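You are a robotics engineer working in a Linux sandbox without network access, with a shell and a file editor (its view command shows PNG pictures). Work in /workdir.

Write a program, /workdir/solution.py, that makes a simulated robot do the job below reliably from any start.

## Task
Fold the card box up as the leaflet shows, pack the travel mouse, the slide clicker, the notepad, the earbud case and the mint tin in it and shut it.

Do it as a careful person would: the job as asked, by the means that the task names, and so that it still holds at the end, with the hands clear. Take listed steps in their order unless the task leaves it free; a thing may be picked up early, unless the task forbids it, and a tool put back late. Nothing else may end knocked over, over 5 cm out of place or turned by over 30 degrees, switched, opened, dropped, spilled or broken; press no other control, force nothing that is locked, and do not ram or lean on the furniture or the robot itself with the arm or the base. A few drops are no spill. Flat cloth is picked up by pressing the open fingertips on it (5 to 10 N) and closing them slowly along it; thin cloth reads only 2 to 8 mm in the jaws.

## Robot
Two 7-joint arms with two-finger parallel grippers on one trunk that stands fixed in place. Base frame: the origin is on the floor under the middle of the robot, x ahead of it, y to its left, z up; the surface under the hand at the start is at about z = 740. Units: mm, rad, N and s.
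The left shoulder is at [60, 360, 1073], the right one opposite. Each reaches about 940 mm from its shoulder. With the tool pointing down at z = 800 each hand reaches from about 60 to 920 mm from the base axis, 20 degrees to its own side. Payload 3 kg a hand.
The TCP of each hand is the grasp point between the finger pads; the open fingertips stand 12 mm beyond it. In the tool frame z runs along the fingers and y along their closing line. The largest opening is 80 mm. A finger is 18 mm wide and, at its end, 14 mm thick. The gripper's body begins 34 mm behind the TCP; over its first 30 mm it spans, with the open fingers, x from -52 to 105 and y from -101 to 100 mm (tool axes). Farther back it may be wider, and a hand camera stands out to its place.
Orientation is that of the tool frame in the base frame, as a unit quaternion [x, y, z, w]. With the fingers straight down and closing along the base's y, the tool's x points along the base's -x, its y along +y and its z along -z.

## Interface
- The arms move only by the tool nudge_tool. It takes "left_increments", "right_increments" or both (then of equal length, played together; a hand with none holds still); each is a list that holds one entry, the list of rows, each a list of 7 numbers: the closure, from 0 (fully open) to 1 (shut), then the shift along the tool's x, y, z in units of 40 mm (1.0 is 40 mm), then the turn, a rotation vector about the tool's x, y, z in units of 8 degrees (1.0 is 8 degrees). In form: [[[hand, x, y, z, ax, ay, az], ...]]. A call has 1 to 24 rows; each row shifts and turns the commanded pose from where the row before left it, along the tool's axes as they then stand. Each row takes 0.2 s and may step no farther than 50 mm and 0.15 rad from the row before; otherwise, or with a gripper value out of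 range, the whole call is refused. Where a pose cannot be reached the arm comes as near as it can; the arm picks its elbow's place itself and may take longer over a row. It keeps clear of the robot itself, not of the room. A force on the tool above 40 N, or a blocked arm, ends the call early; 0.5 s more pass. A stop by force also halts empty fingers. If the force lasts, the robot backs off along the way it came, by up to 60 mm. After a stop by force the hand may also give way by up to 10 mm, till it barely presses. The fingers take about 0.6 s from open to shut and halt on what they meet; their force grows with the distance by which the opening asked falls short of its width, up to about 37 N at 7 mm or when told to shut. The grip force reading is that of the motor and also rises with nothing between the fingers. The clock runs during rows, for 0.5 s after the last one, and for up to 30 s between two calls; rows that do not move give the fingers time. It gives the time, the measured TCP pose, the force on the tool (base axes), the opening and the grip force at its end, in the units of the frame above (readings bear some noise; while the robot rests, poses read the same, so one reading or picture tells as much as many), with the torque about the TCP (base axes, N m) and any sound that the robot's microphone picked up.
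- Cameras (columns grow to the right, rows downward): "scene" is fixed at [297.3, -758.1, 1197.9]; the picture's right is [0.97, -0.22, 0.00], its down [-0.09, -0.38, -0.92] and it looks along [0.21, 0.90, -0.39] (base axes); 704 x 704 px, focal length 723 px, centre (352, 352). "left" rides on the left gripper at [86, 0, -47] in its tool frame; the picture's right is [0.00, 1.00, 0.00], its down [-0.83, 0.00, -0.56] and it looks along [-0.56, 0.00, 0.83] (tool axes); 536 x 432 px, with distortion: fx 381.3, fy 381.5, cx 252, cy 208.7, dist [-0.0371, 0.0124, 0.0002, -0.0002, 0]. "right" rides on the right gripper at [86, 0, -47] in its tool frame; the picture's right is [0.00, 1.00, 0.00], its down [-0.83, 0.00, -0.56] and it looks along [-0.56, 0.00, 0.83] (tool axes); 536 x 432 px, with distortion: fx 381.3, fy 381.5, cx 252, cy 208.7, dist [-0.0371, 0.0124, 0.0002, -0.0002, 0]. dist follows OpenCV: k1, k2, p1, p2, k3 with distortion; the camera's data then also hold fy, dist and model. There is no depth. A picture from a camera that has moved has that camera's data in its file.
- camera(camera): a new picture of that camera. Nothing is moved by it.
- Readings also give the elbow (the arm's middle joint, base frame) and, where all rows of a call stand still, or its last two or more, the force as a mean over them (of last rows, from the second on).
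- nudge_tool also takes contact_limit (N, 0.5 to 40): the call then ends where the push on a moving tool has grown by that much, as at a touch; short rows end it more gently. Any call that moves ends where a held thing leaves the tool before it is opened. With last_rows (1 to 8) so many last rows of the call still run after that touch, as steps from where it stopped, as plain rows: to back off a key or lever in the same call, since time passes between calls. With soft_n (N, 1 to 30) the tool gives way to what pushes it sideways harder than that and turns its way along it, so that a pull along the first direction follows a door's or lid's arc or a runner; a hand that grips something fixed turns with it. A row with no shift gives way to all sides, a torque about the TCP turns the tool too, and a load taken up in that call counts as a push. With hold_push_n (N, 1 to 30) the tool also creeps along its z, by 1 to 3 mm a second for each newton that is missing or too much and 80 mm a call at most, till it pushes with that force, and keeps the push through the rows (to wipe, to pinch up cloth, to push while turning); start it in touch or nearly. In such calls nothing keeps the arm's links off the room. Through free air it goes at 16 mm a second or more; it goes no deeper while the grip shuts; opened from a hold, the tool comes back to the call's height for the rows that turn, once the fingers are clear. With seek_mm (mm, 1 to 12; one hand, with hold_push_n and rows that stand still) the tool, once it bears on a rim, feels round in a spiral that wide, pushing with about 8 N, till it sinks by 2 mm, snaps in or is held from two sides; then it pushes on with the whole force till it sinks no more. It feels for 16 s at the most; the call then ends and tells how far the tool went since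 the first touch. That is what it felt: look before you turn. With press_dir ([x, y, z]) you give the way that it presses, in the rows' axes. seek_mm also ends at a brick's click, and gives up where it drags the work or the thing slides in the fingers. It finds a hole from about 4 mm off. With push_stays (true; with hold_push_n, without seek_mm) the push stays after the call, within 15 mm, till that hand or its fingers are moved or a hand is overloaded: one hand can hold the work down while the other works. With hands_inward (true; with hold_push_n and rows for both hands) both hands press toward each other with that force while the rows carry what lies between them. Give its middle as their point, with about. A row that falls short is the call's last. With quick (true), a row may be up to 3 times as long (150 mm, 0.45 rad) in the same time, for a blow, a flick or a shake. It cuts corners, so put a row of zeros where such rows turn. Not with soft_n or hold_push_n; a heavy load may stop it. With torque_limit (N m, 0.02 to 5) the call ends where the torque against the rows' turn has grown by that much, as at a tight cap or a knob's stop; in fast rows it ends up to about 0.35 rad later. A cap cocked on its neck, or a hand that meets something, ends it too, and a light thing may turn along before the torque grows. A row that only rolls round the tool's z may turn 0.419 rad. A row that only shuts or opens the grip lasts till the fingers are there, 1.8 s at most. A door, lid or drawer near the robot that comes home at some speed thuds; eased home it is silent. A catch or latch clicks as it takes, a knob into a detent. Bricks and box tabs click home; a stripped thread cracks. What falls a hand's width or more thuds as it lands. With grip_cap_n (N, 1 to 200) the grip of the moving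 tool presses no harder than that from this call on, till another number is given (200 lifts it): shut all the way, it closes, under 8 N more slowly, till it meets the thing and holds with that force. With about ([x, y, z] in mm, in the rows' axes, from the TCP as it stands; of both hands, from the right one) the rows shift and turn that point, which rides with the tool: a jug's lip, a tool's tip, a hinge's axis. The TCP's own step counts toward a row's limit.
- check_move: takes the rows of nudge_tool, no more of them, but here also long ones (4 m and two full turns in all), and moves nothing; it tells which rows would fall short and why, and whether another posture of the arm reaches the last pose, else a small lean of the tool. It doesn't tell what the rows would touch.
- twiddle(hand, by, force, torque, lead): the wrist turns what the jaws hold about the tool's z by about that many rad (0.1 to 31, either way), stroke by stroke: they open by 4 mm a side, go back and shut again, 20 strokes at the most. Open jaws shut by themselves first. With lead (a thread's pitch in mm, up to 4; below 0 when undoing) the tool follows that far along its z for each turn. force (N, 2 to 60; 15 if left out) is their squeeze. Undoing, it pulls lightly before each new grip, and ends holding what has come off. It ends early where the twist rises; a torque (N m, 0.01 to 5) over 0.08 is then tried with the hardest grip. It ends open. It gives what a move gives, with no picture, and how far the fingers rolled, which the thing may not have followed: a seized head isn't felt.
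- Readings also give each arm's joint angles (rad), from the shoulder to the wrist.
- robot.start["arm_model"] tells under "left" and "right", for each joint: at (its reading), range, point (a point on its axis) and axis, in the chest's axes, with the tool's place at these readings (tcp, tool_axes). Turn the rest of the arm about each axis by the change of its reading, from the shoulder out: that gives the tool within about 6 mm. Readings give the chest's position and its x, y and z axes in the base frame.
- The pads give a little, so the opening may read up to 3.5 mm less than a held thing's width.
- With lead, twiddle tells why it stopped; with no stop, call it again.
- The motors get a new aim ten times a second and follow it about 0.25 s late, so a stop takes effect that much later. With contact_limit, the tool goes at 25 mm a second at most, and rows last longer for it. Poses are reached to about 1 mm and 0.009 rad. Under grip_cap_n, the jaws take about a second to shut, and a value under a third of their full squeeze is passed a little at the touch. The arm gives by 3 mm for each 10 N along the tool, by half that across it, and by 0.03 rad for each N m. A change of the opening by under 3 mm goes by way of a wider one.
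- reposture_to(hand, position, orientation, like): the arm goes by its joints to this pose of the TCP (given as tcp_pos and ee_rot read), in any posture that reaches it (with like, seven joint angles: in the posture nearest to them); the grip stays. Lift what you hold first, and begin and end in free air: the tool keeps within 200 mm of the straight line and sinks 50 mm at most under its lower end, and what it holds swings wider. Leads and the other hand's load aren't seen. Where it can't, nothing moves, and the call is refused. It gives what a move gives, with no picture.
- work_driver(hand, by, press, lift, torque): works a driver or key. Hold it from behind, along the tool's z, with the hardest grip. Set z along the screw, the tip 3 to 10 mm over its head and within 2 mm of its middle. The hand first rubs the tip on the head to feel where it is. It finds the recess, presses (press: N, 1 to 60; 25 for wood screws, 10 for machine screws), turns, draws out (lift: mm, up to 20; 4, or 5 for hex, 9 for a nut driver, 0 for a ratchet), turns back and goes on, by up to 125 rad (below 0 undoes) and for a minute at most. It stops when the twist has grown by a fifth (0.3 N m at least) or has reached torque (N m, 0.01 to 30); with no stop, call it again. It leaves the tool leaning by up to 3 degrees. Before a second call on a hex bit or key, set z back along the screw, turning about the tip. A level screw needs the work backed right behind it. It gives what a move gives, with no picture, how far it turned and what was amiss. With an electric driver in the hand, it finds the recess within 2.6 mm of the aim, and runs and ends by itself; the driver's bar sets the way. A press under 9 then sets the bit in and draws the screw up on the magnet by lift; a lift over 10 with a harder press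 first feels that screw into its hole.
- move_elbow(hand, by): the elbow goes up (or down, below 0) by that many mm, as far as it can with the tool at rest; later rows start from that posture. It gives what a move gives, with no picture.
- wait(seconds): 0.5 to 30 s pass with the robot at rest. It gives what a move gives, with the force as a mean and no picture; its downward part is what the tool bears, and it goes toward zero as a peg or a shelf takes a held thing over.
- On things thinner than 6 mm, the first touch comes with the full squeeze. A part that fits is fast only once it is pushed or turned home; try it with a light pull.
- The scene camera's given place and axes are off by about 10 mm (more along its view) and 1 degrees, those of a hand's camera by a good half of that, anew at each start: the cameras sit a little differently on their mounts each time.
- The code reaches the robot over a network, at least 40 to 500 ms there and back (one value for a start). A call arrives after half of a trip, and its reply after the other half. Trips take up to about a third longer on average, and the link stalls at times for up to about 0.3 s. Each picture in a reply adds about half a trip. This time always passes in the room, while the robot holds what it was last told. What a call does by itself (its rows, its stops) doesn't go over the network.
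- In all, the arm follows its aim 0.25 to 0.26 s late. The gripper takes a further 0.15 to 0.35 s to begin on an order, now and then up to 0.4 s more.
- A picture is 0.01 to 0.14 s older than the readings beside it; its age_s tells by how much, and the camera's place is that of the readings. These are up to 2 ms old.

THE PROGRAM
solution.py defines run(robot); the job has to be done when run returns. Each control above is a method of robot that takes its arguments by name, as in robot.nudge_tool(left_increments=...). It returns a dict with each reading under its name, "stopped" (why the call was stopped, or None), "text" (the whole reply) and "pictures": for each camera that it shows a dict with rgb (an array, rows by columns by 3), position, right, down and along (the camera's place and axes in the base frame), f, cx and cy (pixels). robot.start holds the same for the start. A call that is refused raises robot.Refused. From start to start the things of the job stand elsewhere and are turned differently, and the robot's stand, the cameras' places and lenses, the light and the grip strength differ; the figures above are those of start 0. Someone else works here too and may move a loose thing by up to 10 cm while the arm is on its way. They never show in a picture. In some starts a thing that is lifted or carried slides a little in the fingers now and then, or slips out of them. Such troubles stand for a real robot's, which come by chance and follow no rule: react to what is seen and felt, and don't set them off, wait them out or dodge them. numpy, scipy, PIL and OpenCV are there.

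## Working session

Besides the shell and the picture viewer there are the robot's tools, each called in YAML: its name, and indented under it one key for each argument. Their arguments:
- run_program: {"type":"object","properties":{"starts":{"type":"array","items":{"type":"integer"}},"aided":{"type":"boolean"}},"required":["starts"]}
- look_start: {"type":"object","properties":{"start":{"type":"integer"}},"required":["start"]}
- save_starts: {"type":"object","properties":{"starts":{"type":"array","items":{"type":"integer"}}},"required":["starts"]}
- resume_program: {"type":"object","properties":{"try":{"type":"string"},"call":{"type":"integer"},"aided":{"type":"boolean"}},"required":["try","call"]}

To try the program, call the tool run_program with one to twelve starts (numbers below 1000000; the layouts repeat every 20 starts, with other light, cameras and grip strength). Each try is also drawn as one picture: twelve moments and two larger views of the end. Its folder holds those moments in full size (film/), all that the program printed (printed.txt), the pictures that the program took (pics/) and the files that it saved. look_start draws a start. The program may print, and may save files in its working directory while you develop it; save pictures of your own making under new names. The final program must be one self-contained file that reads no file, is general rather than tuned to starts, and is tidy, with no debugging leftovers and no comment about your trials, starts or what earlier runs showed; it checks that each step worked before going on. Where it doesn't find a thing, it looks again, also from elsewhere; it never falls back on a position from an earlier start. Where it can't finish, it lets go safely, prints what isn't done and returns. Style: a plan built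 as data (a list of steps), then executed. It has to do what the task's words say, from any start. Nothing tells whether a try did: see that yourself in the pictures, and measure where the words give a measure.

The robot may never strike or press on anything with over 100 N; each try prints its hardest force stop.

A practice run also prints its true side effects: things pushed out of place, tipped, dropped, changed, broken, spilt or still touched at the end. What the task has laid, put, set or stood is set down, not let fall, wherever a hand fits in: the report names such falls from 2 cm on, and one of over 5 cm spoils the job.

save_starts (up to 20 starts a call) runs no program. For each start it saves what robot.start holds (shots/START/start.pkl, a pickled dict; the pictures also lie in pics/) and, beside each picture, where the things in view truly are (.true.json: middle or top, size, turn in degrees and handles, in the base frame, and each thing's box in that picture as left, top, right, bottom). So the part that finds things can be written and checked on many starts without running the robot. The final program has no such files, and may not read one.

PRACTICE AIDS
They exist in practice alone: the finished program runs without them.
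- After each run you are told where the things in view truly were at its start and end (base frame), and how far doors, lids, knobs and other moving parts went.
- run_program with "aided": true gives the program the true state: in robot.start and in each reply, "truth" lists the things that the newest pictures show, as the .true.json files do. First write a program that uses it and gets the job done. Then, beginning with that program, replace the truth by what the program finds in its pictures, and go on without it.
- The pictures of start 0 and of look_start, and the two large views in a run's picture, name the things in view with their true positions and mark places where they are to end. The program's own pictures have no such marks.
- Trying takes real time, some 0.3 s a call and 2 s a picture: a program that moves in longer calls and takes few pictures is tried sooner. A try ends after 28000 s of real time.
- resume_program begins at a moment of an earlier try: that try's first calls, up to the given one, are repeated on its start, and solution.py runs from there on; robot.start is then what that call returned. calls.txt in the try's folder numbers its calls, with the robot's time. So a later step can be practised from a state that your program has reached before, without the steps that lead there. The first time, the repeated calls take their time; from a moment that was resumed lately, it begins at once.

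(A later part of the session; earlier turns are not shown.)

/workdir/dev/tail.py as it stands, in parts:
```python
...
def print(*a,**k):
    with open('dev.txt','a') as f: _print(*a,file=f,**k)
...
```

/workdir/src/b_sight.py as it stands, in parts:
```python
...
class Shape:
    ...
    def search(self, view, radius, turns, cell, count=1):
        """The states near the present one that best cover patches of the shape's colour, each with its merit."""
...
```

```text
truly, at the start (base frame, mm): card box middle [519.0, 117.0, 741.0], turned 23.0 degrees; travel mouse middle [457.0, -170.0, 754.0], turned -70.0 degrees; card box inside top [519.0, 119.0, 743.0], turned 23.0 degrees; slide clicker middle [628.0, -242.0, 749.0], turned 111.0 degrees; notepad middle [514.0, -264.0, 750.0], turned 79.0 degrees; earbud case middle [683.0, -330.0, 751.0], turned -70.0 degrees; mint tin middle [629.0, -139.0, 749.0], turned 54.0 degrees; blue bag roll middle [455.0, -425.0, 822.0], turned -90.0 degrees; black bag roll middle [550.0, -425.0, 822.0], turned -90.0 degrees; card box right side middle [631.0, 165.0, 741.0], turned to 0.0 degrees (shut 90.0, open 0.0); card box right back ear middle [589.0, 262.0, 741.0], turned to 0.0 degrees (shut 90.0, open 0.0); card box back wall middle [478.0, 215.0, 741.0], turned to -0.0 degrees (shut 90.0, open 0.0); box leaflet middle [832.0, 128.0, 873.0], turned -90.0 degrees; card box right front ear middle [673.0, 66.0, 741.0], turned to -0.0 degrees (shut 90.0, open 0.0); card box front wall middle [561.0, 19.0, 741.0], turned to -0.0 degrees (shut 90.0, open 0.0); green bag roll middle [645.0, -425.0, 822.0], turned -90.0 degrees
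truly, at the end (base frame, mm): card box middle [462.0, 38.0, 741.0], turned 0.0 degrees; blue bag roll middle [455.0, -425.0, 822.0], turned -90.0 degrees; black bag roll middle [550.0, -425.0, 822.0], turned -90.0 degrees; card box wall top middle [463.0, -41.0, 791.0], turned to 88.3 degrees (shut 90.0, open 0.0); card box front wall middle [463.0, -44.0, 766.0], turned to 89.5 degrees (shut 90.0, open 0.0); card box lid flap middle [463.0, -33.0, 772.0], turned to 86.2 degrees (shut 90.0, open 0.0); card box inner wall middle [463.0, -37.0, 767.0], turned to 92.2 degrees (shut 90.0, open 0.0); green bag roll middle [645.0, -425.0, 822.0], turned -90.0 degrees; rod middle [550.0, -513.0, 760.0], turned -90.0 degrees; card box lid middle [462.0, 45.0, 791.0], turned to 92.0 degrees (shut 90.0, open 0.0); card box left lid wing middle [372.0, 41.0, 772.0], turned to 94.6 degrees (shut 90.0, open 0.0); card box left side middle [365.0, 37.0, 766.0], turned to 89.2 degrees (shut 90.0, open 0.0); rod middle [550.0, -553.0, 760.0], turned -90.0 degrees; rod rest middle [550.0, -555.0, 751.0], turned 0.0 degrees; card box right side middle [559.0, 39.0, 766.0], turned to 89.2 degrees (shut 90.0, open 0.0); rod middle [550.0, -593.0, 760.0], turned -90.0 degrees
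truly, parts that move: card box right side turns from 90 (shut) to 0 (open) degrees: 0 at the start, 0 to 146.1 on the way, 89.2 at the end; card box right back ear turns from 90 (shut) to 0 (open) degrees: 0 at the start, -22.7 to 147.8 on the way, 89.4 at the end; card box back wall turns from 90 (shut) to 0 (open) degrees: -0 at the start, -2.7 to 90.5 on the way, 87.4 at the end; card box right front ear turns from 90 (shut) to 0 (open) degrees: -0 at the start, -22.3 to 148.2 on the way, 89.6 at the end; card box front wall turns from 90 (shut) to 0 (open) degrees: -0 at the start, -1.1 to 91.5 on the way, 89.5 at the end; card box right lid wing turns from 90 (shut) to 0 (open) degrees: 0 at the start, 0 to 156.3 on the way, 91.1 at the end; card box wall top turns from 90 (shut) to 0 (open) degrees: 0 at the start, -0.1 to 88.3 on the way, 88.3 at the end; card box lid turns from 90 (shut) to 0 (open) degrees: 0 at the start, -3.9 to 92.1 on the way, 92 at the end
UNDONE [] step 23 hitches [14, 18]

start 24: the program ran to its end; ended at 1336 s after 574 calls; force stops 0; side effects: none; picture: runs/081_start24/film.png
truly, at the start (base frame, mm): card box middle [561.0, 140.0, 741.0], turned 10.0 degrees; travel mouse middle [594.0, -280.0, 754.0], turned -89.0 degrees; card box inside top [560.0, 141.0, 743.0], turned 10.0 degrees; slide clicker middle [479.0, -246.0, 749.0], turned -133.0 degrees; notepad middle [767.0, -244.0, 750.0], turned -78.0 degrees; earbud case middle [742.0, -151.0, 751.0], turned 31.0 degrees; mint tin middle [600.0, -126.0, 749.0], turned 99.0 degrees; blue bag roll middle [505.0, -425.0, 822.0], turned -90.0 degrees; black bag roll middle [600.0, -425.0, 822.0], turned -90.0 degrees; green bag roll middle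 [695.0, -425.0, 822.0], turned -90.0 degrees; box leaflet middle [880.0, 115.0, 873.0], turned -91.0 degrees; rod middle [600.0, -513.0, 760.0], turned -90.0 degrees; card box right side middle [680.0, 162.0, 741.0], turned to 0.0 degrees (shut 90.0, open 0.0); card box right front ear middle [699.0, 56.0, 741.0], turned to -0.0 degrees (shut 90.0, open 0.0); card box front wall middle [580.0, 35.0, 741.0], turned to -0.0 degrees (shut 90.0, open 0.0); card box wall top middle [585.0, 8.0, 741.0], turned to -0.0 degrees (shut 90.0, open 0.0)
truly, at the end (base frame, mm): card box middle [511.0, 46.0, 741.0], turned 0.0 degrees; blue bag roll middle [505.0, -425.0, 822.0], turned -90.0 degrees; black bag roll middle [600.0, -425.0, 822.0], turned -90.0 degrees; card box wall top middle [511.0, -32.0, 791.0], turned to 89.0 degrees (shut 90.0, open 0.0); card box front wall middle [511.0, -36.0, 766.0], turned to 89.5 degrees (shut 90.0, open 0.0); card box lid flap middle [511.0, -24.0, 771.0], turned to 85.9 degrees (shut 90.0, open 0.0); card box inner wall middle [511.0, -29.0, 767.0], turned to 91.5 degrees (shut 90.0, open 0.0); green bag roll middle [695.0, -425.0, 822.0], turned -90.0 degrees; card box left lid wing middle [419.0, 50.0, 772.0], turned to 89.6 degrees (shut 90.0, open 0.0); card box left side middle [414.0, 46.0, 766.0], turned to 89.2 degrees (shut 90.0, open 0.0); card box lid middle [511.0, 53.0, 791.0], turned to 92.4 degrees (shut 90.0, open 0.0); rod middle [600.0, -513.0, 760.0], turned -90.0 degrees; rod middle [600.0, -553.0, 760.0], turned -90.0 degrees; rod rest middle [600.0, -555.0, 751.0], turned 0.0 degrees
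truly, parts that move: card box right side turns from 90 (shut) to 0 (open) degrees: 0 at the start, 0 to 145.6 on the way, 89.2 at the end; card box right front ear turns from 90 (shut) to 0 (open) degrees: -0 at the start, -21.2 to 149.6 on the way, 89.6 at the end; card box front wall turns from 90 (shut) to 0 (open) degrees: -0 at the start, -1.3 to 91.8 on the way, 89.5 at the end; card box wall top turns from 90 (shut) to 0 (open) degrees: -0 at the start, -0.1 to 89 on the way, 89 at the end; card box inner wall turns from 90 (shut) to 0 (open) degrees: 0 at the start, 0 to 122.4 on the way, 91.5 at the end; card box right back ear turns from 90 (shut) to 0 (open) degrees: 0 at the start, -21.5 to 146.8 on the way, 89.4 at the end; card box back wall turns from 90 (shut) to 0 (open) degrees: -0 at the start, -4.6 to 90.5 on the way, 87.4 at the end; card box left side turns from 90 (shut) to 0 (open) degrees: 0 at the start, 0 to 144 on the way, 89.2 at the end
UNDONE [] step 23 hitches [20]

start 27: the program ran to its end; ended at 1388 s after 602 calls; force stops 0; side effects: none; picture: runs/081_start27/film.png
truly, at the start (base frame, mm): card box middle [496.0, 173.0, 741.0], turned -17.0 degrees; travel mouse middle [425.0, -165.0, 754.0], turned -122.0 degrees; card box inside top [497.0, 175.0, 743.0], turned -17.0 degrees; slide clicker middle [592.0, -202.0, 749.0], turned 170.0 degrees; notepad middle [673.0, -108.0, 750.0], turned 51.0 degrees; earbud case middle [539.0, -107.0, 751.0], turned -174.0 degrees; mint tin middle [678.0, -190.0, 749.0], turned -159.0 degrees; box leaflet middle [816.0, 189.0, 873.0], turned -95.0 degrees; card box right back ear middle [643.0, 239.0, 741.0], turned to 0.0 degrees (shut 90.0, open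 0.0); card box right side middle [612.0, 138.0, 741.0], turned to 0.0 degrees (shut 90.0, open 0.0); card box right lid wing middle [664.0, 342.0, 741.0], turned to 0.0 degrees (shut 90.0, open 0.0); black bag roll middle [550.0, -375.0, 822.0], turned -90.0 degrees; card box back wall middle [528.0, 275.0, 741.0], turned to -0.0 degrees (shut 90.0, open 0.0); blue bag roll middle [455.0, -375.0, 822.0], turned -90.0 degrees; green bag roll middle [645.0, -375.0, 822.0], turned -90.0 degrees; card box lid middle [558.0, 371.0, 741.0], turned to 0.0 degrees (shut 90.0, open 0.0)
truly, at the end (base frame, mm): card box middle [470.0, 73.0, 741.0], turned -3.0 degrees; blue bag roll middle [455.0, -375.0, 822.0], turned -90.0 degrees; black bag roll middle [550.0, -375.0, 822.0], turned -90.0 degrees; green bag roll middle [645.0, -375.0, 822.0], turned -90.0 degrees; card box wall top middle [466.0, -5.0, 791.0], turned to 88.4 degrees (shut 90.0, open 0.0); rod middle [550.0, -464.0, 760.0], turned -90.0 degrees; card box front wall middle [466.0, -9.0, 766.0], turned to 89.5 degrees (shut 90.0, open 0.0); card box inner wall middle [466.0, -2.0, 767.0], turned to 92.1 degrees (shut 90.0, open 0.0); rod middle [550.0, -504.0, 760.0], turned -90.0 degrees; rod rest middle [550.0, -505.0, 751.0], turned 0.0 degrees; rod middle [550.0, -544.0, 760.0], turned -90.0 degrees; card box lid middle [470.0, 80.0, 790.0], turned to 92.6 degrees (shut 90.0, open 0.0); card box left lid wing middle [378.0, 82.0, 772.0], turned to 87.7 degrees (shut 90.0, open 0.0); card box left side middle [373.0, 78.0, 766.0], turned to 89.2 degrees (shut 90.0, open 0.0); card box back wall middle [474.0, 156.0, 766.0], turned to 87.4 degrees (shut 90.0, open 0.0)
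truly, parts that move: card box right back ear turns from 90 (shut) to 0 (open) degrees: 0 at the start, -22.9 to 147.2 on the way, 89.4 at the end; card box right side turns from 90 (shut) to 0 (open) degrees: 0 at the start, 0 to 146.1 on the way, 89.2 at the end; card box right lid wing turns from 90 (shut) to 0 (open) degrees: 0 at the start, 0 to 151 on the way, 88.4 at the end; card box back wall turns from 90 (shut) to 0 (open) degrees: -0 at the start, -1.3 to 90.5 on the way, 87.4 at the end; card box lid turns from 90 (shut) to 0 (open) degrees: 0 at the start, -3.6 to 92.7 on the way, 92.6 at the end; card box right front ear turns from 90 (shut) to 0 (open) degrees: -0 at the start, -22.6 to 149 on the way, 89.6 at the end; card box left back ear turns from 90 (shut) to 0 (open) degrees: 0 at the start, -0.3 to 149 on the way, 89.4 at the end; card box left side turns from 90 (shut) to 0 (open) degrees: 0 at the start, 0 to 141.6 on the way, 89.2 at the end
UNDONE [] step 23 hitches [19, 20, 22]

start 28: the program ran to its end; ended at 1274 s after 581 calls; force stops 1, the hardest at 40 N; side effects: none; picture: runs/081_start28/film.png
truly, at the start (base frame, mm): card box middle [492.0, 181.0, 741.0], turned -15.0 degrees; travel mouse middle [500.0, -95.0, 754.0], turned 150.0 degrees; card box inside top [493.0, 183.0, 743.0], turned -15.0 degrees; slide clicker middle [500.0, -223.0, 749.0], turned 95.0 degrees; notepad middle [641.0, -250.0, 750.0], turned -172.0 degrees; earbud case middle [691.0, -174.0, 751.0], turned 160.0 degrees; mint tin middle [647.0, -69.0, 749.0], turned 6.0 degrees; black bag roll middle [550.0, -325.0, 822.0], turned -90.0 degrees; blue bag roll middle [455.0, -325.0, 822.0], turned -90.0 degrees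; box leaflet middle [809.0, 270.0, 873.0], turned -93.0 degrees; green bag roll middle [645.0, -325.0, 822.0], turned -90.0 degrees; card box right back ear middle [636.0, 253.0, 741.0], turned to 0.0 degrees (shut 90.0, open 0.0); card box right side middle [609.0, 150.0, 741.0], turned to 0.0 degrees (shut 90.0, open 0.0); card box right lid wing middle [653.0, 356.0, 741.0], turned to 0.0 degrees (shut 90.0, open 0.0); card box back wall middle [519.0, 284.0, 741.0], turned to -0.0 degrees (shut 90.0, open 0.0); rod middle [550.0, -414.0, 760.0], turned -90.0 degrees
truly, at the end (base frame, mm): card box middle [460.0, 103.0, 741.0], turned 0.0 degrees; blue bag roll middle [455.0, -325.0, 822.0], turned -90.0 degrees; black bag roll middle [550.0, -325.0, 822.0], turned -90.0 degrees; green bag roll middle [645.0, -325.0, 822.0], turned -90.0 degrees; rod middle [550.0, -414.0, 760.0], turned -90.0 degrees; rod middle [550.0, -454.0, 760.0], turned -90.0 degrees; rod rest middle [550.0, -455.0, 751.0], turned 0.0 degrees; rod middle [550.0, -494.0, 760.0], turned -90.0 degrees; card box wall top middle [460.0, 24.0, 791.0], turned to 88.4 degrees (shut 90.0, open 0.0); card box front wall middle [460.0, 21.0, 766.0], turned to 89.5 degrees (shut 90.0, open 0.0); card box inner wall middle [460.0, 27.0, 767.0], turned to 92.2 degrees (shut 90.0, open 0.0); card box back wall middle [461.0, 185.0, 766.0], turned to 87.4 degrees (shut 90.0, open 0.0); card box lid middle [460.0, 110.0, 791.0], turned to 92.2 degrees (shut 90.0, open 0.0)
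truly, parts that move: card box right back ear turns from 90 (shut) to 0 (open) degrees: 0 at the start, -21.8 to 148 on the way, 89.4 at the end; card box right side turns from 90 (shut) to 0 (open) degrees: 0 at the start, 0 to 145.7 on the way, 89.2 at the end; card box right lid wing turns from 90 (shut) to 0 (open) degrees: 0 at the start, 0 to 153.9 on the way, 90.1 at the end; card box back wall turns from 90 (shut) to 0 (open) degrees: -0 at the start, -2.3 to 90.5 on the way, 87.4 at the end; card box lid turns from 90 (shut) to 0 (open) degrees: 0 at the start, -3.8 to 92.2 on the way, 92.2 at the end; card box right front ear turns from 90 (shut) to 0 (open) degrees: -0 at the start, -21.5 to 148.8 on the way, 89.6 at the end; card box front wall turns from 90 (shut) to 0 (open) degrees: -0 at the start, -1.9 to 90.8 on the way, 89.5 at the end; card box left back ear turns from 90 (shut) to 0 (open) degrees: 0 at the start, -6.6 to 147.5 on the way, 89.4 at the end
UNDONE [] step 23 hitches [1]

start 35: the program ran to its end; ended at 768 s after 348 calls; force stops 8, the hardest at 47 N; side effects: none; picture: runs/081_start35/film.png
truly, at the start (base frame, mm): card box middle [450.0, 193.0, 741.0], turned 10.0 degrees; travel mouse middle [331.0, -285.0, 754.0], turned 55.0 degrees; card box inside top [450.0, 195.0, 743.0], turned 10.0 degrees; slide clicker middle [513.0, -100.0, 749.0], turned -111.0 degrees; notepad middle [592.0, -241.0, 750.0], turned -42.0 degrees; earbud case middle [409.0, -185.0, 751.0], turned -113.0 degrees; mint tin middle [505.0, -188.0, 749.0], turned 70.0 degrees; black bag roll middle [450.0, -375.0, 822.0], turned -90.0 degrees; green bag roll middle [545.0, -375.0, 822.0], turned -90.0 degrees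; blue bag roll middle [355.0, -375.0, 822.0], turned -90.0 degrees; box leaflet middle [718.0, 141.0, 873.0], turned -92.0 degrees; card box right side middle [569.0, 214.0, 741.0], turned to 0.0 degrees (shut 90.0, open 0.0); rod middle [450.0, -464.0, 760.0], turned -90.0 degrees; card box right front ear middle [588.0, 108.0, 741.0], turned to -0.0 degrees (shut 90.0, open 0.0); card box right back ear middle [551.0, 318.0, 741.0], turned to 0.0 degrees (shut 90.0, open 0.0); rod middle [450.0, -504.0, 760.0], turned -90.0 degrees
truly, at the end (base frame, mm): card box middle [370.0, 130.0, 742.0], turned 1.0 degrees; travel mouse middle [331.0, -285.0, 754.0], turned 55.0 degrees; card box inside top [369.0, 132.0, 743.0], turned 1.0 degrees; slide clicker middle [513.0, -100.0, 749.0], turned -111.0 degrees; notepad middle [592.0, -241.0, 750.0], turned -42.0 degrees; earbud case middle [409.0, -185.0, 751.0], turned -113.0 degrees; mint tin middle [505.0, -188.0, 749.0], turned 70.0 degrees; blue bag roll middle [355.0, -375.0, 822.0], turned -90.0 degrees; black bag roll middle [450.0, -375.0, 822.0], turned -90.0 degrees; green bag roll middle [545.0, -375.0, 822.0], turned -90.0 degrees; card box lid flap middle [365.0, 434.0, 742.0], turned to 0.6 degrees (shut 90.0, open 0.0); card box right lid wing middle [477.0, 342.0, 742.0], turned to 1.4 degrees (shut 90.0, open 0.0); rod middle [450.0, -464.0, 760.0], turned -90.0 degrees; card box lid middle [367.0, 338.0, 741.0], turned to 0.0 degrees (shut 90.0, open 0.0); rod middle [450.0, -504.0, 760.0], turned -90.0 degrees; rod rest middle [450.0, -505.0, 751.0], turned 0.0 degrees
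truly, parts that move: card box right side turns from 90 (shut) to 0 (open) degrees: 0 at the start, 0 to 146.8 on the way, 85 at the end; card box right front ear turns from 90 (shut) to 0 (open) degrees: -0 at the start, -24.5 to 149.3 on the way, 85.5 at the end; card box right back ear turns from 90 (shut) to 0 (open) degrees: 0 at the start, -24.9 to 147.1 on the way, 83.1 at the end; card box front wall turns from 90 (shut) to 0 (open) degrees: -0 at the start, -0.5 to 90.7 on the way, 51.5 at the end; card box back wall turns from 90 (shut) to 0 (open) degrees: -0 at the start, -1.3 to 4 on the way, -0 at the end; card box wall top turns from 90 (shut) to 0 (open) degrees: -0 at the start, -0.2 to 29.4 on the way, 10.3 at the end; card box inner wall turns from 90 (shut) to 0 (open) degrees: -0 at the start, -0 to 114.2 on the way, 53.3 at the end; card box lid turns from 90 (shut) to 0 (open) degrees: 0 at the start, -0.1 to 1.3 on the way, 0 at the end
UNDONE ['roll the inner wall in'] step 10 hitches [10, 10, 10, 10, 10, 10, 10]

start 37: the program ran to its end; ended at 1235 s after 609 calls; force stops 0; side effects: none; picture: runs/081_start37/film.png
truly, at the start (base frame, mm): card box middle [457.0, 159.0, 741.0], turned -7.0 degrees; travel mouse middle [429.0, -83.0, 754.0], turned -99.0 degrees; card box inside top [457.0, 161.0, 743.0], turned -7.0 degrees; slide clicker middle [423.0, -185.0, 749.0], turned -140.0 degrees; notepad middle [569.0, -290.0, 750.0], turned -67.0 degrees; earbud case middle [399.0, -297.0, 751.0], turned -124.0 degrees; mint tin middle [581.0, -70.0, 749.0], turned 57.0 degrees; blue bag roll middle [405.0, -375.0, 822.0], turned -90.0 degrees; black bag roll middle [500.0, -375.0, 822.0], turned -90.0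 degrees; green bag roll middle [595.0, -375.0, 822.0], turned -90.0 degrees; box leaflet middle [766.0, 181.0, 873.0], turned -89.0 degrees; card box right back ear middle [589.0, 250.0, 741.0], turned to 0.0 degrees (shut 90.0, open 0.0); card box right side middle [577.0, 145.0, 741.0], turned to 0.0 degrees (shut 90.0, open 0.0); rod middle [500.0, -464.0, 760.0], turned -90.0 degrees; card box back wall middle [469.0, 265.0, 741.0], turned to -0.0 degrees (shut 90.0, open 0.0); card box right lid wing middle [592.0, 356.0, 741.0], turned to 0.0 degrees (shut 90.0, open 0.0)
truly, at the end (base frame, mm): card box middle [407.0, 103.0, 741.0], turned 0.0 degrees; blue bag roll middle [405.0, -375.0, 822.0], turned -90.0 degrees; black bag roll middle [500.0, -375.0, 822.0], turned -90.0 degrees; green bag roll middle [595.0, -375.0, 822.0], turned -90.0 degrees; rod middle [500.0, -464.0, 760.0], turned -90.0 degrees; rod middle [500.0, -504.0, 760.0], turned -90.0 degrees; card box wall top middle [407.0, 25.0, 791.0], turned to 88.2 degrees (shut 90.0, open 0.0); rod rest middle [500.0, -505.0, 751.0], turned 0.0 degrees; card box front wall middle [407.0, 21.0, 766.0], turned to 89.5 degrees (shut 90.0, open 0.0); card box inner wall middle [407.0, 28.0, 767.0], turned to 92.3 degrees (shut 90.0, open 0.0); rod middle [500.0, -544.0, 760.0], turned -90.0 degrees; card box back wall middle [407.0, 186.0, 766.0], turned to 87.4 degrees (shut 90.0, open 0.0); card box lid middle [407.0, 110.0, 790.0], turned to 92.6 degrees (shut 90.0, open 0.0)
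truly, parts that move: card box right back ear turns from 90 (shut) to 0 (open) degrees: 0 at the start, -25.3 to 150 on the way, 89.4 at the end; card box right side turns from 90 (shut) to 0 (open) degrees: 0 at the start, 0 to 147 on the way, 89.2 at the end; card box back wall turns from 90 (shut) to 0 (open) degrees: -0 at the start, -0.8 to 90.5 on the way, 87.4 at the end; card box right lid wing turns from 90 (shut) to 0 (open) degrees: 0 at the start, 0 to 154.4 on the way, 90.3 at the end; card box right front ear turns from 90 (shut) to 0 (open) degrees: -0 at the start, -25 to 149 on the way, 89.6 at the end; card box lid turns from 90 (shut) to 0 (open) degrees: 0 at the start, -3.3 to 92.7 on the way, 92.6 at the end; card box front wall turns from 90 (shut) to 0 (open) degrees: -0 at the start, -1.6 to 91.2 on the way, 89.5 at the end; card box left back ear turns from 90 (shut) to 0 (open) degrees: 0 at the start, -9.6 to 147.6 on the way, 89.4 at the end
UNDONE [] step 23 hitches [14, 20]

start 38: the program ran to its end; ended at 1152 s after 550 calls; force stops 0; side effects: none; picture: runs/081_start38/film.png
truly, at the start (base frame, mm): card box middle [594.0, 66.0, 741.0], turned 23.0 degrees; travel mouse middle [533.0, -205.0, 754.0], turned 46.0 degrees; card box inside top [593.0, 68.0, 743.0], turned 23.0 degrees; slide clicker middle [564.0, -334.0, 749.0], turned 49.0 degrees; notepad middle [777.0, -332.0, 750.0], turned -76.0 degrees; earbud case middle [697.0, -255.0, 751.0], turned -102.0 degrees; mint tin middle [780.0, -240.0, 749.0], turned 33.0 degrees; blue bag roll middle [505.0, -475.0, 822.0], turned -90.0 degrees; black bag roll middle [600.0, -475.0, 822.0], turned -90.0 degrees; green bag roll middle [695.0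, -475.0, 822.0], turned -90.0 degrees; card box back wall middle [552.0, 164.0, 741.0], turned to 0.0 degrees (shut 90.0, open 0.0); card box left back ear middle [441.0, 116.0, 741.0], turned to 0.0 degrees (shut 90.0, open 0.0); card box left side middle [482.0, 19.0, 741.0], turned to 0.0 degrees (shut 90.0, open 0.0); card box right back ear middle [663.0, 211.0, 741.0], turned to 0.0 degrees (shut 90.0, open 0.0); card box right side middle [705.0, 114.0, 741.0], turned to 0.0 degrees (shut 90.0, open 0.0); rod middle [600.0, -563.0, 760.0], turned -90.0 degrees
truly, at the end (base frame, mm): card box middle [509.0, -19.0, 741.0], turned 0.0 degrees; travel mouse middle [453.0, -32.0, 757.0], turned 0.0 degrees; blue bag roll middle [505.0, -475.0, 822.0], turned -90.0 degrees; card box wall top middle [509.0, -97.0, 791.0], turned to 88.5 degrees (shut 90.0, open 0.0); card box front wall middle [509.0, -101.0, 766.0], turned to 89.5 degrees (shut 90.0, open 0.0); card box lid flap middle [509.0, -89.0, 772.0], turned to 86.2 degrees (shut 90.0, open 0.0); card box inner wall middle [509.0, -94.0, 767.0], turned to 92.0 degrees (shut 90.0, open 0.0); black bag roll middle [600.0, -475.0, 822.0], turned -90.0 degrees; card box left lid wing middle [416.0, -14.0, 773.0], turned to 87.8 degrees (shut 90.0, open 0.0); card box left side middle [412.0, -18.0, 766.0], turned to 89.2 degrees (shut 90.0, open 0.0); card box lid middle [509.0, -12.0, 791.0], turned to 92.0 degrees (shut 90.0, open 0.0); green bag roll middle [695.0, -475.0, 822.0], turned -90.0 degrees; card box right side middle [606.0, -19.0, 766.0], turned to 89.2 degrees (shut 90.0, open 0.0); card box left back ear middle [440.0, 60.0, 766.0], turned to 89.4 degrees (shut 90.0, open 0.0); card box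 back wall middle [509.0, 64.0, 766.0], turned to 87.4 degrees (shut 90.0, open 0.0); rod middle [600.0, -563.0, 760.0], turned -90.0 degrees
truly, parts that move: card box back wall turns from 90 (shut) to 0 (open) degrees: 0 at the start, -1.8 to 90.5 on the way, 87.4 at the end; card box left back ear turns from 90 (shut) to 0 (open) degrees: 0 at the start, -8.8 to 148 on the way, 89.4 at the end; card box left side turns from 90 (shut) to 0 (open) degrees: 0 at the start, 0 to 146.5 on the way, 89.2 at the end; card box right back ear turns from 90 (shut) to 0 (open) degrees: 0 at the start, -17.7 to 149.2 on the way, 89.4 at the end; card box right side turns from 90 (shut) to 0 (open) degrees: 0 at the start, 0 to 144.1 on the way, 89.2 at the end; card box lid turns from 90 (shut) to 0 (open) degrees: 0 at the start, -4.1 to 92 on the way, 92 at the end; card box front wall turns from 90 (shut) to 0 (open) degrees: -0 at the start, -0.6 to 91 on the way, 89.5 at the end; card box wall top turns from 90 (shut) to 0 (open) degrees: 0 at the start, -0.1 to 88.5 on the way, 88.5 at the end
UNDONE [] step 23 hitches []

start 49: the program ran to its end; ended at 1385 s after 651 calls; force stops 6, the hardest at 42 N; side effects: none; picture: runs/081_start49/film.png
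truly, at the start (base frame, mm): card box middle [511.0, 233.0, 741.0], turned 30.0 degrees; travel mouse middle [441.0, -65.0, 754.0], turned 73.0 degrees; card box inside top [510.0, 234.0, 743.0], turned 30.0 degrees; slide clicker middle [630.0, -67.0, 749.0], turned 24.0 degrees; notepad middle [509.0, -196.0, 750.0], turned -55.0 degrees; earbud case middle [711.0, -244.0, 751.0], turned -139.0 degrees; mint tin middle [602.0, -227.0, 749.0], turned -158.0 degrees; card box front wall middle [564.0, 140.0, 741.0], turned to -0.0 degrees (shut 90.0, open 0.0); card box left side middle [406.0, 172.0, 741.0], turned to 0.0 degrees (shut 90.0, open 0.0); black bag roll middle [550.0, -325.0, 822.0], turned -90.0 degrees; card box wall top middle [578.0, 116.0, 741.0], turned to -0.0 degrees (shut 90.0, open 0.0); card box left front ear middle [459.0, 79.0, 741.0], turned to -0.0 degrees (shut 90.0, open 0.0); card box inner wall middle [591.0, 92.0, 741.0], turned to 0.0 degrees (shut 90.0, open 0.0); green bag roll middle [645.0, -325.0, 822.0], turned -90.0 degrees; card box back wall middle [458.0, 325.0, 741.0], turned to -0.0 degrees (shut 90.0, open 0.0); blue bag roll middle [455.0, -325.0, 822.0], turned -90.0 degrees
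truly, at the end (base frame, mm): card box middle [468.0, 118.0, 741.0], turned -2.0 degrees; blue bag roll middle [455.0, -325.0, 822.0], turned -90.0 degrees; black bag roll middle [550.0, -325.0, 822.0], turned -90.0 degrees; green bag roll middle [645.0, -325.0, 822.0], turned -90.0 degrees; rod middle [550.0, -413.0, 760.0], turned -90.0 degrees; rod middle [550.0, -453.0, 760.0], turned -90.0 degrees; rod rest middle [550.0, -455.0, 751.0], turned 0.0 degrees; rod middle [550.0, -493.0, 760.0], turned -90.0 degrees; card box wall top middle [465.0, 39.0, 791.0], turned to 88.2 degrees (shut 90.0, open 0.0); card box front wall middle [465.0, 36.0, 766.0], turned to 89.5 degrees (shut 90.0, open 0.0); card box left back ear middle [402.0, 199.0, 766.0], turned to 89.4 degrees (shut 90.0, open 0.0); card box inner wall middle [465.0, 42.0, 767.0], turned to 92.4 degrees (shut 90.0, open 0.0); card box back wall middle [472.0, 200.0, 766.0], turned to 87.4 degrees (shut 90.0, open 0.0)
truly, parts that move: card box front wall turns from 90 (shut) to 0 (open) degrees: -0 at the start, -1 to 90.8 on the way, 89.5 at the end; card box left side turns from 90 (shut) to 0 (open) degrees: 0 at the start, 0 to 144.3 on the way, 89 at the end; card box wall top turns from 90 (shut) to 0 (open) degrees: -0 at the start, -0.1 to 88.2 on the way, 88.2 at the end; card box left front ear turns from 90 (shut) to 0 (open) degrees: -0 at the start, -18 to 147.7 on the way, 89.6 at the end; card box inner wall turns from 90 (shut) to 0 (open) degrees: 0 at the start, 0 to 123.7 on the way, 92.4 at the end; card box back wall turns from 90 (shut) to 0 (open) degrees: -0 at the start, -1.3 to 90.5 on the way, 87.4 at the end; card box right side turns from 90 (shut) to 0 (open) degrees: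 0 at the start, 0 to 146.3 on the way, 89.2 at the end; card box left back ear turns from 90 (shut) to 0 (open) degrees: 0 at the start, -5.2 to 148.3 on the way, 89.4 at the end
UNDONE [] step 23 hitches [22]

start 41: the program ran to its end; ended at 1114 s after 551 calls; force stops 0; side effects: none; picture: runs/081_start41/film.png
truly, at the start (base frame, mm): card box middle [503.0, 71.0, 741.0], turned -2.0 degrees; travel mouse middle [437.0, -222.0, 754.0], turned 96.0 degrees; card box inside top [503.0, 72.0, 743.0], turned -2.0 degrees; slide clicker middle [481.0, -319.0, 749.0], turned -73.0 degrees; notepad middle [589.0, -280.0, 750.0], turned -7.0 degrees; earbud case middle [548.0, -168.0, 751.0], turned 71.0 degrees; mint tin middle [671.0, -349.0, 749.0], turned -72.0 degrees; black bag roll middle [500.0, -475.0, 822.0], turned -90.0 degrees; blue bag roll middle [405.0, -475.0, 822.0], turned -90.0 degrees; green bag roll middle [595.0, -475.0, 822.0], turned -90.0 degrees; rod middle [500.0, -564.0, 760.0], turned -90.0 degrees; card box right back ear middle [628.0, 172.0, 741.0], turned to 0.0 degrees (shut 90.0, open 0.0); box leaflet middle [785.0, -15.0, 873.0], turned -90.0 degrees; card box right side middle [624.0, 66.0, 741.0], turned to 0.0 degrees (shut 90.0, open 0.0); rod middle [500.0, -604.0, 760.0], turned -90.0 degrees; card box right lid wing middle [622.0, 277.0, 741.0], turned to 0.0 degrees (shut 90.0, open 0.0)
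truly, at the end (base frame, mm): card box middle [413.0, 8.0, 741.0], turned 0.0 degrees; blue bag roll middle [405.0, -475.0, 822.0], turned -90.0 degrees; black bag roll middle [500.0, -475.0, 822.0], turned -90.0 degrees; card box wall top middle [412.0, -70.0, 791.0], turned to 88.8 degrees (shut 90.0, open 0.0); card box front wall middle [412.0, -73.0, 766.0], turned to 89.5 degrees (shut 90.0, open 0.0); card box lid flap middle [412.0, -62.0, 770.0], turned to 85.7 degrees (shut 90.0, open 0.0); card box inner wall middle [412.0, -67.0, 767.0], turned to 91.8 degrees (shut 90.0, open 0.0); green bag roll middle [595.0, -475.0, 822.0], turned -90.0 degrees; card box lid middle [413.0, 16.0, 791.0], turned to 92.5 degrees (shut 90.0, open 0.0); card box left lid wing middle [320.0, 13.0, 772.0], turned to 88.3 degrees (shut 90.0, open 0.0); card box left side middle [316.0, 9.0, 766.0], turned to 89.2 degrees (shut 90.0, open 0.0); card box right side middle [509.0, 8.0, 766.0], turned to 89.2 degrees (shut 90.0, open 0.0); rod middle [500.0, -564.0, 760.0], turned -90.0 degrees; rod middle [500.0, -604.0, 760.0], turned -90.0 degrees; card box left back ear middle [344.0, 87.0, 766.0], turned to 89.4 degrees (shut 90.0, open 0.0); card box back wall middle [413.0, 91.0, 766.0], turned to 87.4 degrees (shut 90.0, open 0.0)
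truly, parts that move: card box right back ear turns from 90 (shut) to 0 (open) degrees: 0 at the start, -25.9 to 147.9 on the way, 89.4 at the end; card box right side turns from 90 (shut) to 0 (open) degrees: 0 at the start, 0 to 147.2 on the way, 89.2 at the end; card box right lid wing turns from 90 (shut) to 0 (open) degrees: 0 at the start, 0 to 153.5 on the way, 89.8 at the end; card box back wall turns from 90 (shut) to 0 (open) degrees: -0 at the start, -3 to 90.5 on the way, 87.4 at the end; card box lid turns from 90 (shut) to 0 (open) degrees: 0 at the start, -3.7 to 92.6 on the way, 92.5 at the end; card box right front ear turns from 90 (shut) to 0 (open) degrees: -0 at the start, -25.5 to 149.7 on the way, 89.6 at the end; card box front wall turns from 90 (shut) to 0 (open) degrees: -0 at the start, -1.3 to 90.7 on the way, 89.5 at the end; card box inner wall turns from 90 (shut) to 0 (open) degrees: -0 at the start, -0 to 124.7 on the way, 91.8 at the end
UNDONE [] step 23 hitches []
```

```bash
cd /workdir; awk '/^8 /{f=1} f' runs/081_start35/dev.txt | cut -c1-190 | grep -v '^roll the' | head -60; grep -E '^10 ' runs/081_start35/log.txt | head -24 | cut -d'|' -f1,3| cut -c1-200
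```

```text
8 turn the near back ear in call 197 t=427 box [402 130   1]
  see#23  0.99 moved [0 0 0] | 
  see#24  0.98 moved [-1  0  0] | nbe85
9 raise the front wall call 225 t=490 box [431 132   1]
  see#26  0.98 0.90 0.71 0.98 0.74 0.77 moved [0 2 0] FW=52 (48) | FW48 wt12 iw33
10 roll the inner wall in call 258 t=565 box [371  88   0]
   ! 261 pin:929 row 6 (left hand): the force on the tool passed its limit at 42 
HITCH 261 [('roll_front', 1210), ('pin', 929), ('go', 212)]
    . 261  box -1,-0,2,-0,0  L(-1,239,15 F1,-1,2 g80)
  see#27  0.97 0.97 0.72 0.98 0.75 0.77 moved [ 0 -1  0] FW=51 (48) | 
10 roll the inner wall in call 267 t=586 box [371  88   0]
   ! 270 pin:929 row 6 (left hand): the force on the tool passed its limit at 46 
HITCH 270 [('roll_front', 1210), ('pin', 929), ('go', 212)]
    . 270  box -2,0,2,-0,0  L(1,240,15 F-1,-1,6 g80)
  see#28  0.98 0.98 0.72 0.98 0.72 0.75 moved [-1  0  0] FW=51 (48) | 
10 roll the inner wall in call 276 t=607 box [370  88   1]
   ! 279 pin:929 row 7 (left hand): the force on the tool passed its limit at 44 
HITCH 279 [('roll_front', 1210), ('pin', 929), ('go', 212)]
    . 279  box -1,-0,2,-1,0  L(-0,239,15 F2,-0,2 g80)
  see#29  0.97 0.84 0.72 0.97 0.75 0.77 moved [-1  0  0] FW=51 (48) | 
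10 roll the inner wall in call 285 t=628 box [369  88   1]
   ! 294 roll_front:1227 row 4 (right hand): the held thing left the tool; the commanded 
   ! 295 roll_front:1227 row 4 (left hand): the force on the tool passed its limit at 45 
HITCH 295 [('roll_front', 1227), ('go', 212), ('play', 177)]
    . 295  box -1,-0,1,-1,0 FW88 wt23 iw102 nfe89 ffe89 L(-0,239,15 F-1,-0,4 g80) R(4,-70,46 F-1,-1,4 g35)
  see#30  0.78 0.93 0.96 0.78 0.96 0.80 moved [ 0 14  0] FW=52 (52) | FW52 wt13 iw56 nfe85 ffe86
10 roll the inner wall in call 303 t=669 box [369 102   1]
   ! 313 roll_front:1227 row 4 (right hand): the held thing left the tool; the commanded 
   ! 314 roll_front:1227 row 4 (left hand): the force on the tool passed its limit at 43 
HITCH 314 [('roll_front', 1227), ('go', 212), ('play', 177)]
    . 314  box -1,0,2,0,0 FW88 wt22 iw114 nfe89 ffe89 L(0,240,15 F1,-1,5 g80) R(2,-71,44 F2,-2,2 g28)
   ! 315 clear_hands:1677 row 3 (right hand): the held thing left the tool; the commanded 
  see#31  0.97 0.94 0.80 0.80 0.97 0.77 moved [0 5 0] FW=53 (52) | FW52 wt13 iw64 nfe85 ffe86
10 roll the inner wall in call 324 t=712 box [369 107   1]
   ! 332 roll_front:1227 row 4 (right hand): the held thing left the tool; the commanded 
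   ! 333 roll_front:1227 row 4 (left hand): the force on the tool passed its limit at 42 
HITCH 333 [('roll_front', 1227), ('go', 212), ('play', 177)]
    . 333  box 2,23,2,0,0 FW57 wt10 iw53 L(-1,241,15 F-3,-2,9 g80) R(0,-70,54 F1,-1,0 g40)
  see#32  0.97 0.85 0.79 0.79 0.97 0.89 moved [ 1 23  0] FW=50 (52) | FW52
10 roll the inner wall in call 342 t=752 box [370 130   1]
   ! 345 pin:929 row 6 (left hand): the force on the tool passed its limit at 47 
HITCH 345 [('roll_front', 1210), ('pin', 929), ('go', 212)]
    . 345  box -1,0,2,0,0  L(1,239,15 F0,-1,2 g80)
UNDONE ['roll the inner wall in']
end t=768 real 683 table 740.2 FW52 wt10 iw53 ns85 nfe85 nbe83 fs85 ffe86 fbe83
10 259 570 nudge_ roll_front:1209 | [400,-270,1020] [0.3,-0.6,0,2.8,0,0.9,0.3] F[-1,0,0] g80.0
10 260 571 nudge_ pin:928 | [400,-270,1020] [0.3,-0.6,0,2.8,0,0.9,0.3] F[1,0,1] g80.0
10 261 573 nudge_ pin:929 | [399,-270,1020] [0.3,-0.6,0,2.8,0,0.9,0.3] F[-0,0,0] g80.0
10 262 575 nudge_ clear_hands:1677 | [400,-270,1020] [0.3,-0.6,0,2.8,0,0.9,0.3] F[0,0,0] g80.0
10 263 579 nudge_ park:756 | [400,-270,1020] [0.3,-0.6,0,2.8,0,0.9,0.3] F[1,1,-1] g80.0
10 264 581 repost reposture:268 | [400,-270,1020] [0.3,-0.6,0,2.8,0,0.9,0.3] F[0,0,2] g80.0
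10 265 584 nudge_ view_from:768 | [400,-270,1020] [0.3,-0.6,0,2.8,0,0.9,0.3] F[0,-0,0] g80.0
10 266 586 repost reposture:268 | [400,-270,1020] [0.3,-0.6,0,2.8,0,0.9,0.3] F[0,-0,1] g80.0
10 268 591 nudge_ roll_front:1209 | [399,-270,1020] [0.3,-0.6,0,2.8,0,0.9,0.3] F[-1,0,0] g80.0
10 269 592 nudge_ pin:928 | [399,-270,1020] [0.3,-0.6,0,2.8,0,0.9,0.3] F[0,0,-0] g80.0
10 270 594 nudge_ pin:929 | [399,-270,1020] [0.3,-0.6,0,2.8,0,0.9,0.3] F[0,0,0] g80.0
10 271 596 nudge_ clear_hands:1677 | [399,-270,1020] [0.3,-0.6,0,2.8,0,0.9,0.3] F[0,-2,0] g80.0
10 272 600 nudge_ park:756 | [399,-270,1020] [0.3,-0.6,0,2.8,0,0.9,0.3] F[-0,-1,1] g80.0
10 273 602 repost reposture:268 | [399,-270,1020] [0.3,-0.6,0,2.8,0,0.9,0.3] F[0,-0,-0] g80.0
10 274 605 nudge_ view_from:768 | [399,-270,1020] [0.3,-0.6,0,2.8,0,0.9,0.3] F[0,0,0] g80.0
10 275 607 repost reposture:268 | [399,-270,1020] [0.3,-0.6,0,2.8,0,0.9,0.3] F[-0,-0,1] g80.0
10 277 612 nudge_ roll_front:1209 | [399,-270,1020] [0.3,-0.6,0,2.8,0,0.9,0.3] F[0,1,-0] g80.0
10 278 614 nudge_ pin:928 | [399,-270,1020] [0.3,-0.6,0,2.8,0,0.9,0.3] F[-0,0,-0] g80.0
10 279 615 nudge_ pin:929 | [399,-270,1020] [0.3,-0.6,0,2.8,0,0.9,0.3] F[-0,0,-0] g80.0
10 280 617 nudge_ clear_hands:1677 | [399,-270,1020] [0.3,-0.6,0,2.8,0,0.9,0.3] F[0,0,1] g80.0
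10 281 622 nudge_ park:756 | [399,-270,1020] [0.3,-0.6,0,2.8,0,0.9,0.3] F[-0,-0,1] g80.0
10 282 624 repost reposture:268 | [399,-270,1020] [0.3,-0.6,0,2.8,0,0.9,0.3] F[0,0,-1] g80.0
10 283 626 nudge_ view_from:768 | [399,-270,1020] [0.3,-0.6,0,2.8,0,0.9,0.3] F[0,-0,1] g80.0
10 284 628 repost reposture:268 | [399,-270,1020] [0.3,-0.6,0,2.8,0,0.9,0.3] F[-0,-0,-0] g80.0
```

```bash
cd /workdir; for s in 36 23 24 27 28 37 49; do echo == $s; grep -B1 -A2 HITCH runs/081_start$s/dev.txt | grep -v '^--' | cut -c1-190; done
```

```text
== 36
   ! 261 roll_front:1227 row 3 (right hand): the force on the tool passed its limit at 46
HITCH 261 [('roll_front', 1227), ('go', 212), ('play', 169)]
    . 261  box 2,9,1,1,0 FW89 wt22 iw90 nfe89 ffe90 L(2,241,15 F2,0,1 g80) R(4,-65,58 F1,-0,3 g34)
roll the inner wall in: stopped in row 3 (right hand): the force on the tool passed its limit at 46 N (the readings are from after the stop); the commanded pose is now the measured one
  see#34  0.96 0.85 0.85 0.96 moved [ 4  0 -1] nw=86 (85) | wt85 iw94 nw85
HITCH 376 []
    . 376  box -0,-2,2,0,0 
set the near wing square: the near wing stands at only 86 degrees
   ! 546 carry_low:1554 row 2 (right hand): the held thing left the tool; the commanded 
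HITCH 547 [('pack', 1605), ('check_grip', 1529)]
    . 547  box 1,2,1,0,0  R(-1,-13,84 F-0,-1,0 g0)
pack the mint tin: the mint tin is not in the jaws
== 23
  see#33  0.95 0.85 0.84 0.95 moved [ 4  2 -1] ERR [-0.7  2.4  0.2] nw=84 (82) | wt83 iw96 nw82
HITCH 368 []
    . 368  box 1,-2,2,-0,0 
set the near wing square: the near wing stands at only 84 degrees
   ! 480 pick_up:1521 row 5 (right hand): the held thing left the tool; the commanded 
HITCH 481 [('pack', 1600), ('pick_up', 1522), ('check_grip', 1529)]
    . 481  box 1,2,1,-1,0  R(165,-282,83 F1,-0,-0 g0)
pack the slide clicker: the slide clicker is not in the jaws
== 24
   ! 469 carry_low:1554 row 15 (right hand): the held thing left the tool; the commanded
HITCH 470 [('pack', 1605), ('check_grip', 1529)]
    . 470  box -1,2,1,-0,0  R(56,-20,83 F-1,-0,0 g0)
pack the earbud case: the earbud case is not in the jaws
== 27
   ! 425 carry_low:1554 row 12 (right hand): the held thing left the tool; the commanded
HITCH 426 [('pack', 1605), ('check_grip', 1529)]
    . 426  box -0,2,1,1,0  R(57,-2,84 F0,0,1 g0)
pack the notepad: the notepad is not in the jaws
   ! 467 pick_up:1521 row 5 (right hand): the held thing left the tool; the commanded 
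HITCH 468 [('pack', 1600), ('pick_up', 1522), ('check_grip', 1529)]
    . 468  box 0,2,1,1,0  R(82,-179,84 F0,-0,-0 g0)
pack the earbud case: the earbud case is not in the jaws
  see#59  0.51 0.50 0.46 0.93 0.93 0.69 0.51 moved [ 3  8 -1] l=54 (54) | bw52 l54 lf39 nbe88 fbe86
HITCH 542 []
    . 542  s74 crease(69,187) tip(35,210) box -0,-1,1,0,0 
shut the lid: the lid stands at only 54 degrees
== 28
  see#14  0.99 moved [ 1  1 -1] | 
HITCH 77 [('lift_near_side', 1093), ('clasp', 1062)]
    . 77  box 15,2,20,-0,8 ns21 fs3 R(-94,-59,43 F-0,1,-1 g19)
raise the near side: the near side is not between the fingers
== 37
  see#29  0.97 0.86 0.85 0.97 moved [ 3  1 -1] nw=87 (86) | wt86 iw93 nw86
HITCH 343 []
    . 343  box 0,-2,2,0,0 
set the near wing square: the near wing stands at only 87 degrees
20 pack the earbud case call 490 t=982 box [410 108   1]
HITCH 496 [('pack', 1600), ('pick_up', 1504), ('draw_clear', 1808)]
    . 496  box -1,2,1,-1,0  R(-16,-404,36 F-0,1,0 g0)
pack the earbud case: the fingertips have not met the earbud case
== 49
   ! 583 shut_lid:1353 row 3 (left hand): the force on the tool passed its limit at 42 
HITCH 583 [('shut_lid', 1353), ('go', 212), ('play', 169)]
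    . 583  s15 crease(-66,89) tip(-97,62) box 3,-1,1,-1,0 wt82 iw97 bw90 l76 lf56 nbe90 fbe90 L(5,48,75 F0,-1,1 g80) R(-1,-164,99 F-1,-0,0 g79)
shut the lid: stopped in row 3 (left hand): the force on the tool passed its limit at 42 N (the readings are from after the stop); the commanded pose is now the measured one
```

```bash
cd /workdir; python3 - <<'EOF'
import re,glob,collections
import numpy as np
R=collections.defaultdict(list)
for f in sorted(glob.glob('runs/08[01]_start*/log.txt')):
    L=open(f).read().splitlines()
    for a,b in zip(L,L[1:]):
        ma,mb=re.search(r'pin:(\d+)',a),re.search(r'pin:(\d+)',b)
        if ma and mb and int(mb.group(1))==int(ma.group(1))+1:
            k=int(b.split()[0]); parts=b.split('|')[1:]
            v=[[np.array(eval(x)) for x in re.findall(r'\[.*?\]',p)] for p in parts]
            i=min((0,1),key=lambda i:abs(v[i][0][2]-(755 if k<11 else 805))+ (0 if v[i][2][2]>3 else 30))
            r=np.hypot(v[i][0][0]-60,v[i][0][1]-(360,-360)[i])
            R[k].append((int(r),int(v[i][2][2])))
for k in sorted(R): print(k,' '.join('%d:%d'%x for x in sorted(R[k])))
EOF
grep -E '^10 (28[5-9]|29[0-5]) ' runs/081_start35/log.txt | cut -c1-200; grep -E '^9 .*pin' runs/081_start35/log.txt | cut -c1-200
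```

```text
2 333:17 340:16 340:22 341:16 341:21 344:17 345:18 345:24 347:12 349:19 361:16 385:14 387:12 389:14 391:14 397:17 399:16 436:13 438:8 442:13 444:15 445:18 455:16 490:13
4 419:15 422:14 429:13 433:12 442:13 488:10 488:16 494:9 495:12 498:11 504:10 504:15 505:10 510:14 511:10 532:10 538:11 544:7 548:9 550:12 564:12 574:13 580:11 618:10
5 418:14 424:18 427:14 433:13 471:10 494:12 499:15 505:11 505:11 510:12 511:15 517:12 517:13 518:12 526:11 531:10 544:13 549:8 551:9 560:14 564:9 575:13 581:12 618:11
6 336:20 345:13 350:18 350:21 351:20 355:16 356:15 356:16 357:18 359:14 368:17 393:10 396:14 400:17 400:17 406:14 410:16 445:16 448:17 448:22 449:11 456:12 461:13 501:13
7 335:22 347:13 349:20 350:18 350:18 355:20 355:20 356:16 357:17 363:10 369:14 394:13 398:16 400:14 401:14 406:17 410:12 446:14 450:8 450:16 452:15 457:15 463:11 502:11
8 439:13 441:13 452:14 453:10 495:12 496:15 498:20 508:13 510:10 512:13 523:14 533:12 539:14 541:12 541:17 543:9 549:11 550:10 551:14 564:14 576:12 581:11 582:10 618:12
9 311:30 311:30 313:27 315:24 316:30 324:26 359:25 369:26 375:28 377:28 382:26 410:26 412:30 413:21 414:24 415:27 416:23 460:22 463:20 464:23 465:22 472:21 472:24 516:22
10 305:32 306:32 307:2 307:28 308:2 308:27 308:34 310:2 311:6 314:27 319:31 327:28 357:26 376:25 376:26 378:20 379:21 381:28 407:22 407:25 410:26 411:19 413:24 415:26 455:19 456:26 456:26 457:25 467:19 467:24 472:22 477:23 512:19
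12 429:22 436:20 442:26 444:23 504:23 506:26 507:21 507:21 510:23 514:21 514:21 519:23 519:23 520:19 543:20 546:21 555:18 560:20 563:18 567:16 583:16 589:22 629:18
14 547:19 547:23 555:19 557:18 557:21 558:16 561:14 561:19 581:18 583:11 583:19 585:18 587:21 597:18 602:18 605:20 608:15 613:18 616:18 618:21 621:20 622:17 622:20 624:18 624:21 625:17 626:19 627:19 630:19 661:18 662:14 668:14
23 438:21 455:23 459:21 459:21 465:18 466:19 469:18 512:21 513:16 514:20 517:14 517:22 519:21 520:10 527:24 529:19 531:22 537:20 537:21 548:19 553:19 554:19 569:18 573:19 577:24 579:16 579:21 586:20 591:18 595:17 635:15
10 286 634 nudge_ roll_front:1209 | [364,331,782] [0.7,0.2,-0.4,2.9,0.9,0.1,-2.1] F[0,1,0] g80.2 | [399,-270,1020] [0.3,-0.6,0,2.8,0,0.9,0.3] F[1,-0,1] g80.0
10 287 635 nudge_ pin:928 | [366,328,759] [0.5,0.3,-0.2,2.8,1.2,0,-2.4] F[1,0,-0] g80.2 | [399,-270,1020] [0.3,-0.6,0,2.8,0,0.9,0.3] F[0,-0,0] g80.0
10 288 637 nudge_ pin:929 | [366,327,755] [0.5,0.3,-0.1,2.8,1.3,0,-2.4] F[2,0,28] g80.2 | [399,-270,1020] [0.3,-0.6,0,2.8,0,0.9,0.3] F[0,1,-0] g80.0
10 289 639 nudge_ roll_front:1222 | [366,327,755] [0.5,0.3,-0.1,2.8,1.3,0,-2.4] F[3,-0,29] g80.2 | [368,-89,863] [0.6,0,0.2,2.7,0.4,0.3,0.3] F[-0,0,0] g62.0
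10 290 640 nudge_ roll_front:1223 | [366,327,755] [0.5,0.3,-0.1,2.8,1.3,0,-2.4] F[3,-1,29] g80.2 | [373,-86,817] [0.5,0.2,0.2,2.7,0.5,0.2,0.2] F[-1,1,-0] g62.0
10 291 643 nudge_ roll_front:1224 | [366,327,755] [0.5,0.3,-0.1,2.8,1.3,0,-2.4] F[3,-1,30] g80.2 | [372,5,803] [0.2,0.5,0.7,2.5,1.2,-0,-0.4] F[-0,-1,3] g62.0
10 292 645 nudge_ roll_front:1227 | [366,327,755] [0.5,0.3,-0.1,2.8,1.3,0,-2.4] F[3,-0,29] g80.2 | [372,20,800] [0.2,0.5,0.7,2.4,1.2,-0,-0.4] F[-1,-2,3] g42.6
10 293 647 nudge_ roll_front:1227 | [366,327,755] [0.5,0.3,-0.1,2.8,1.3,0,-2.4] F[2,0,29] g80.2 | [372,19,790] [0.4,0.5,0.6,2.4,1.1,-0,-0.3] F[-0,-3,2] g39.0
10 294 649 nudge_ roll_front:1227 | [366,327,755] [0.5,0.3,-0.1,2.8,1.3,0,-2.4] F[1,-1,1] g80.2 | [372,18,785] [0.7,0.4,0.2,2.4,0.8,0.1,0.1] F[1,0,2] g35.0
10 295 651 nudge_ roll_front:1227 | [366,328,755] [0.5,0.3,-0.1,2.8,1.3,0,-2.4] F[-1,-0,4] g80.2 | [373,18,786] [0.7,0.4,0.2,2.4,0.8,0.1,0.1] F[-1,-1,4] g35.0
9 247 540 nudge_ pin:928 | [371,348,758] [0,0.3,0,2.9,0.2,-0.1,-1.7] F[-0,0,-0] g80.2 | [386,-48,769] [1.4,0.5,-0.5,2.5,0.7,0.3,0.2] F[-2,0,3] g2.7
9 248 542 nudge_ pin:929 | [371,348,755] [0,0.3,0,2.9,0.2,-0.1,-1.7] F[-4,3,30] g80.1 | [387,-48,769] [1.4,0.5,-0.5,2.5,0.7,0.3,0.2] F[2,0,1] g2.7
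```

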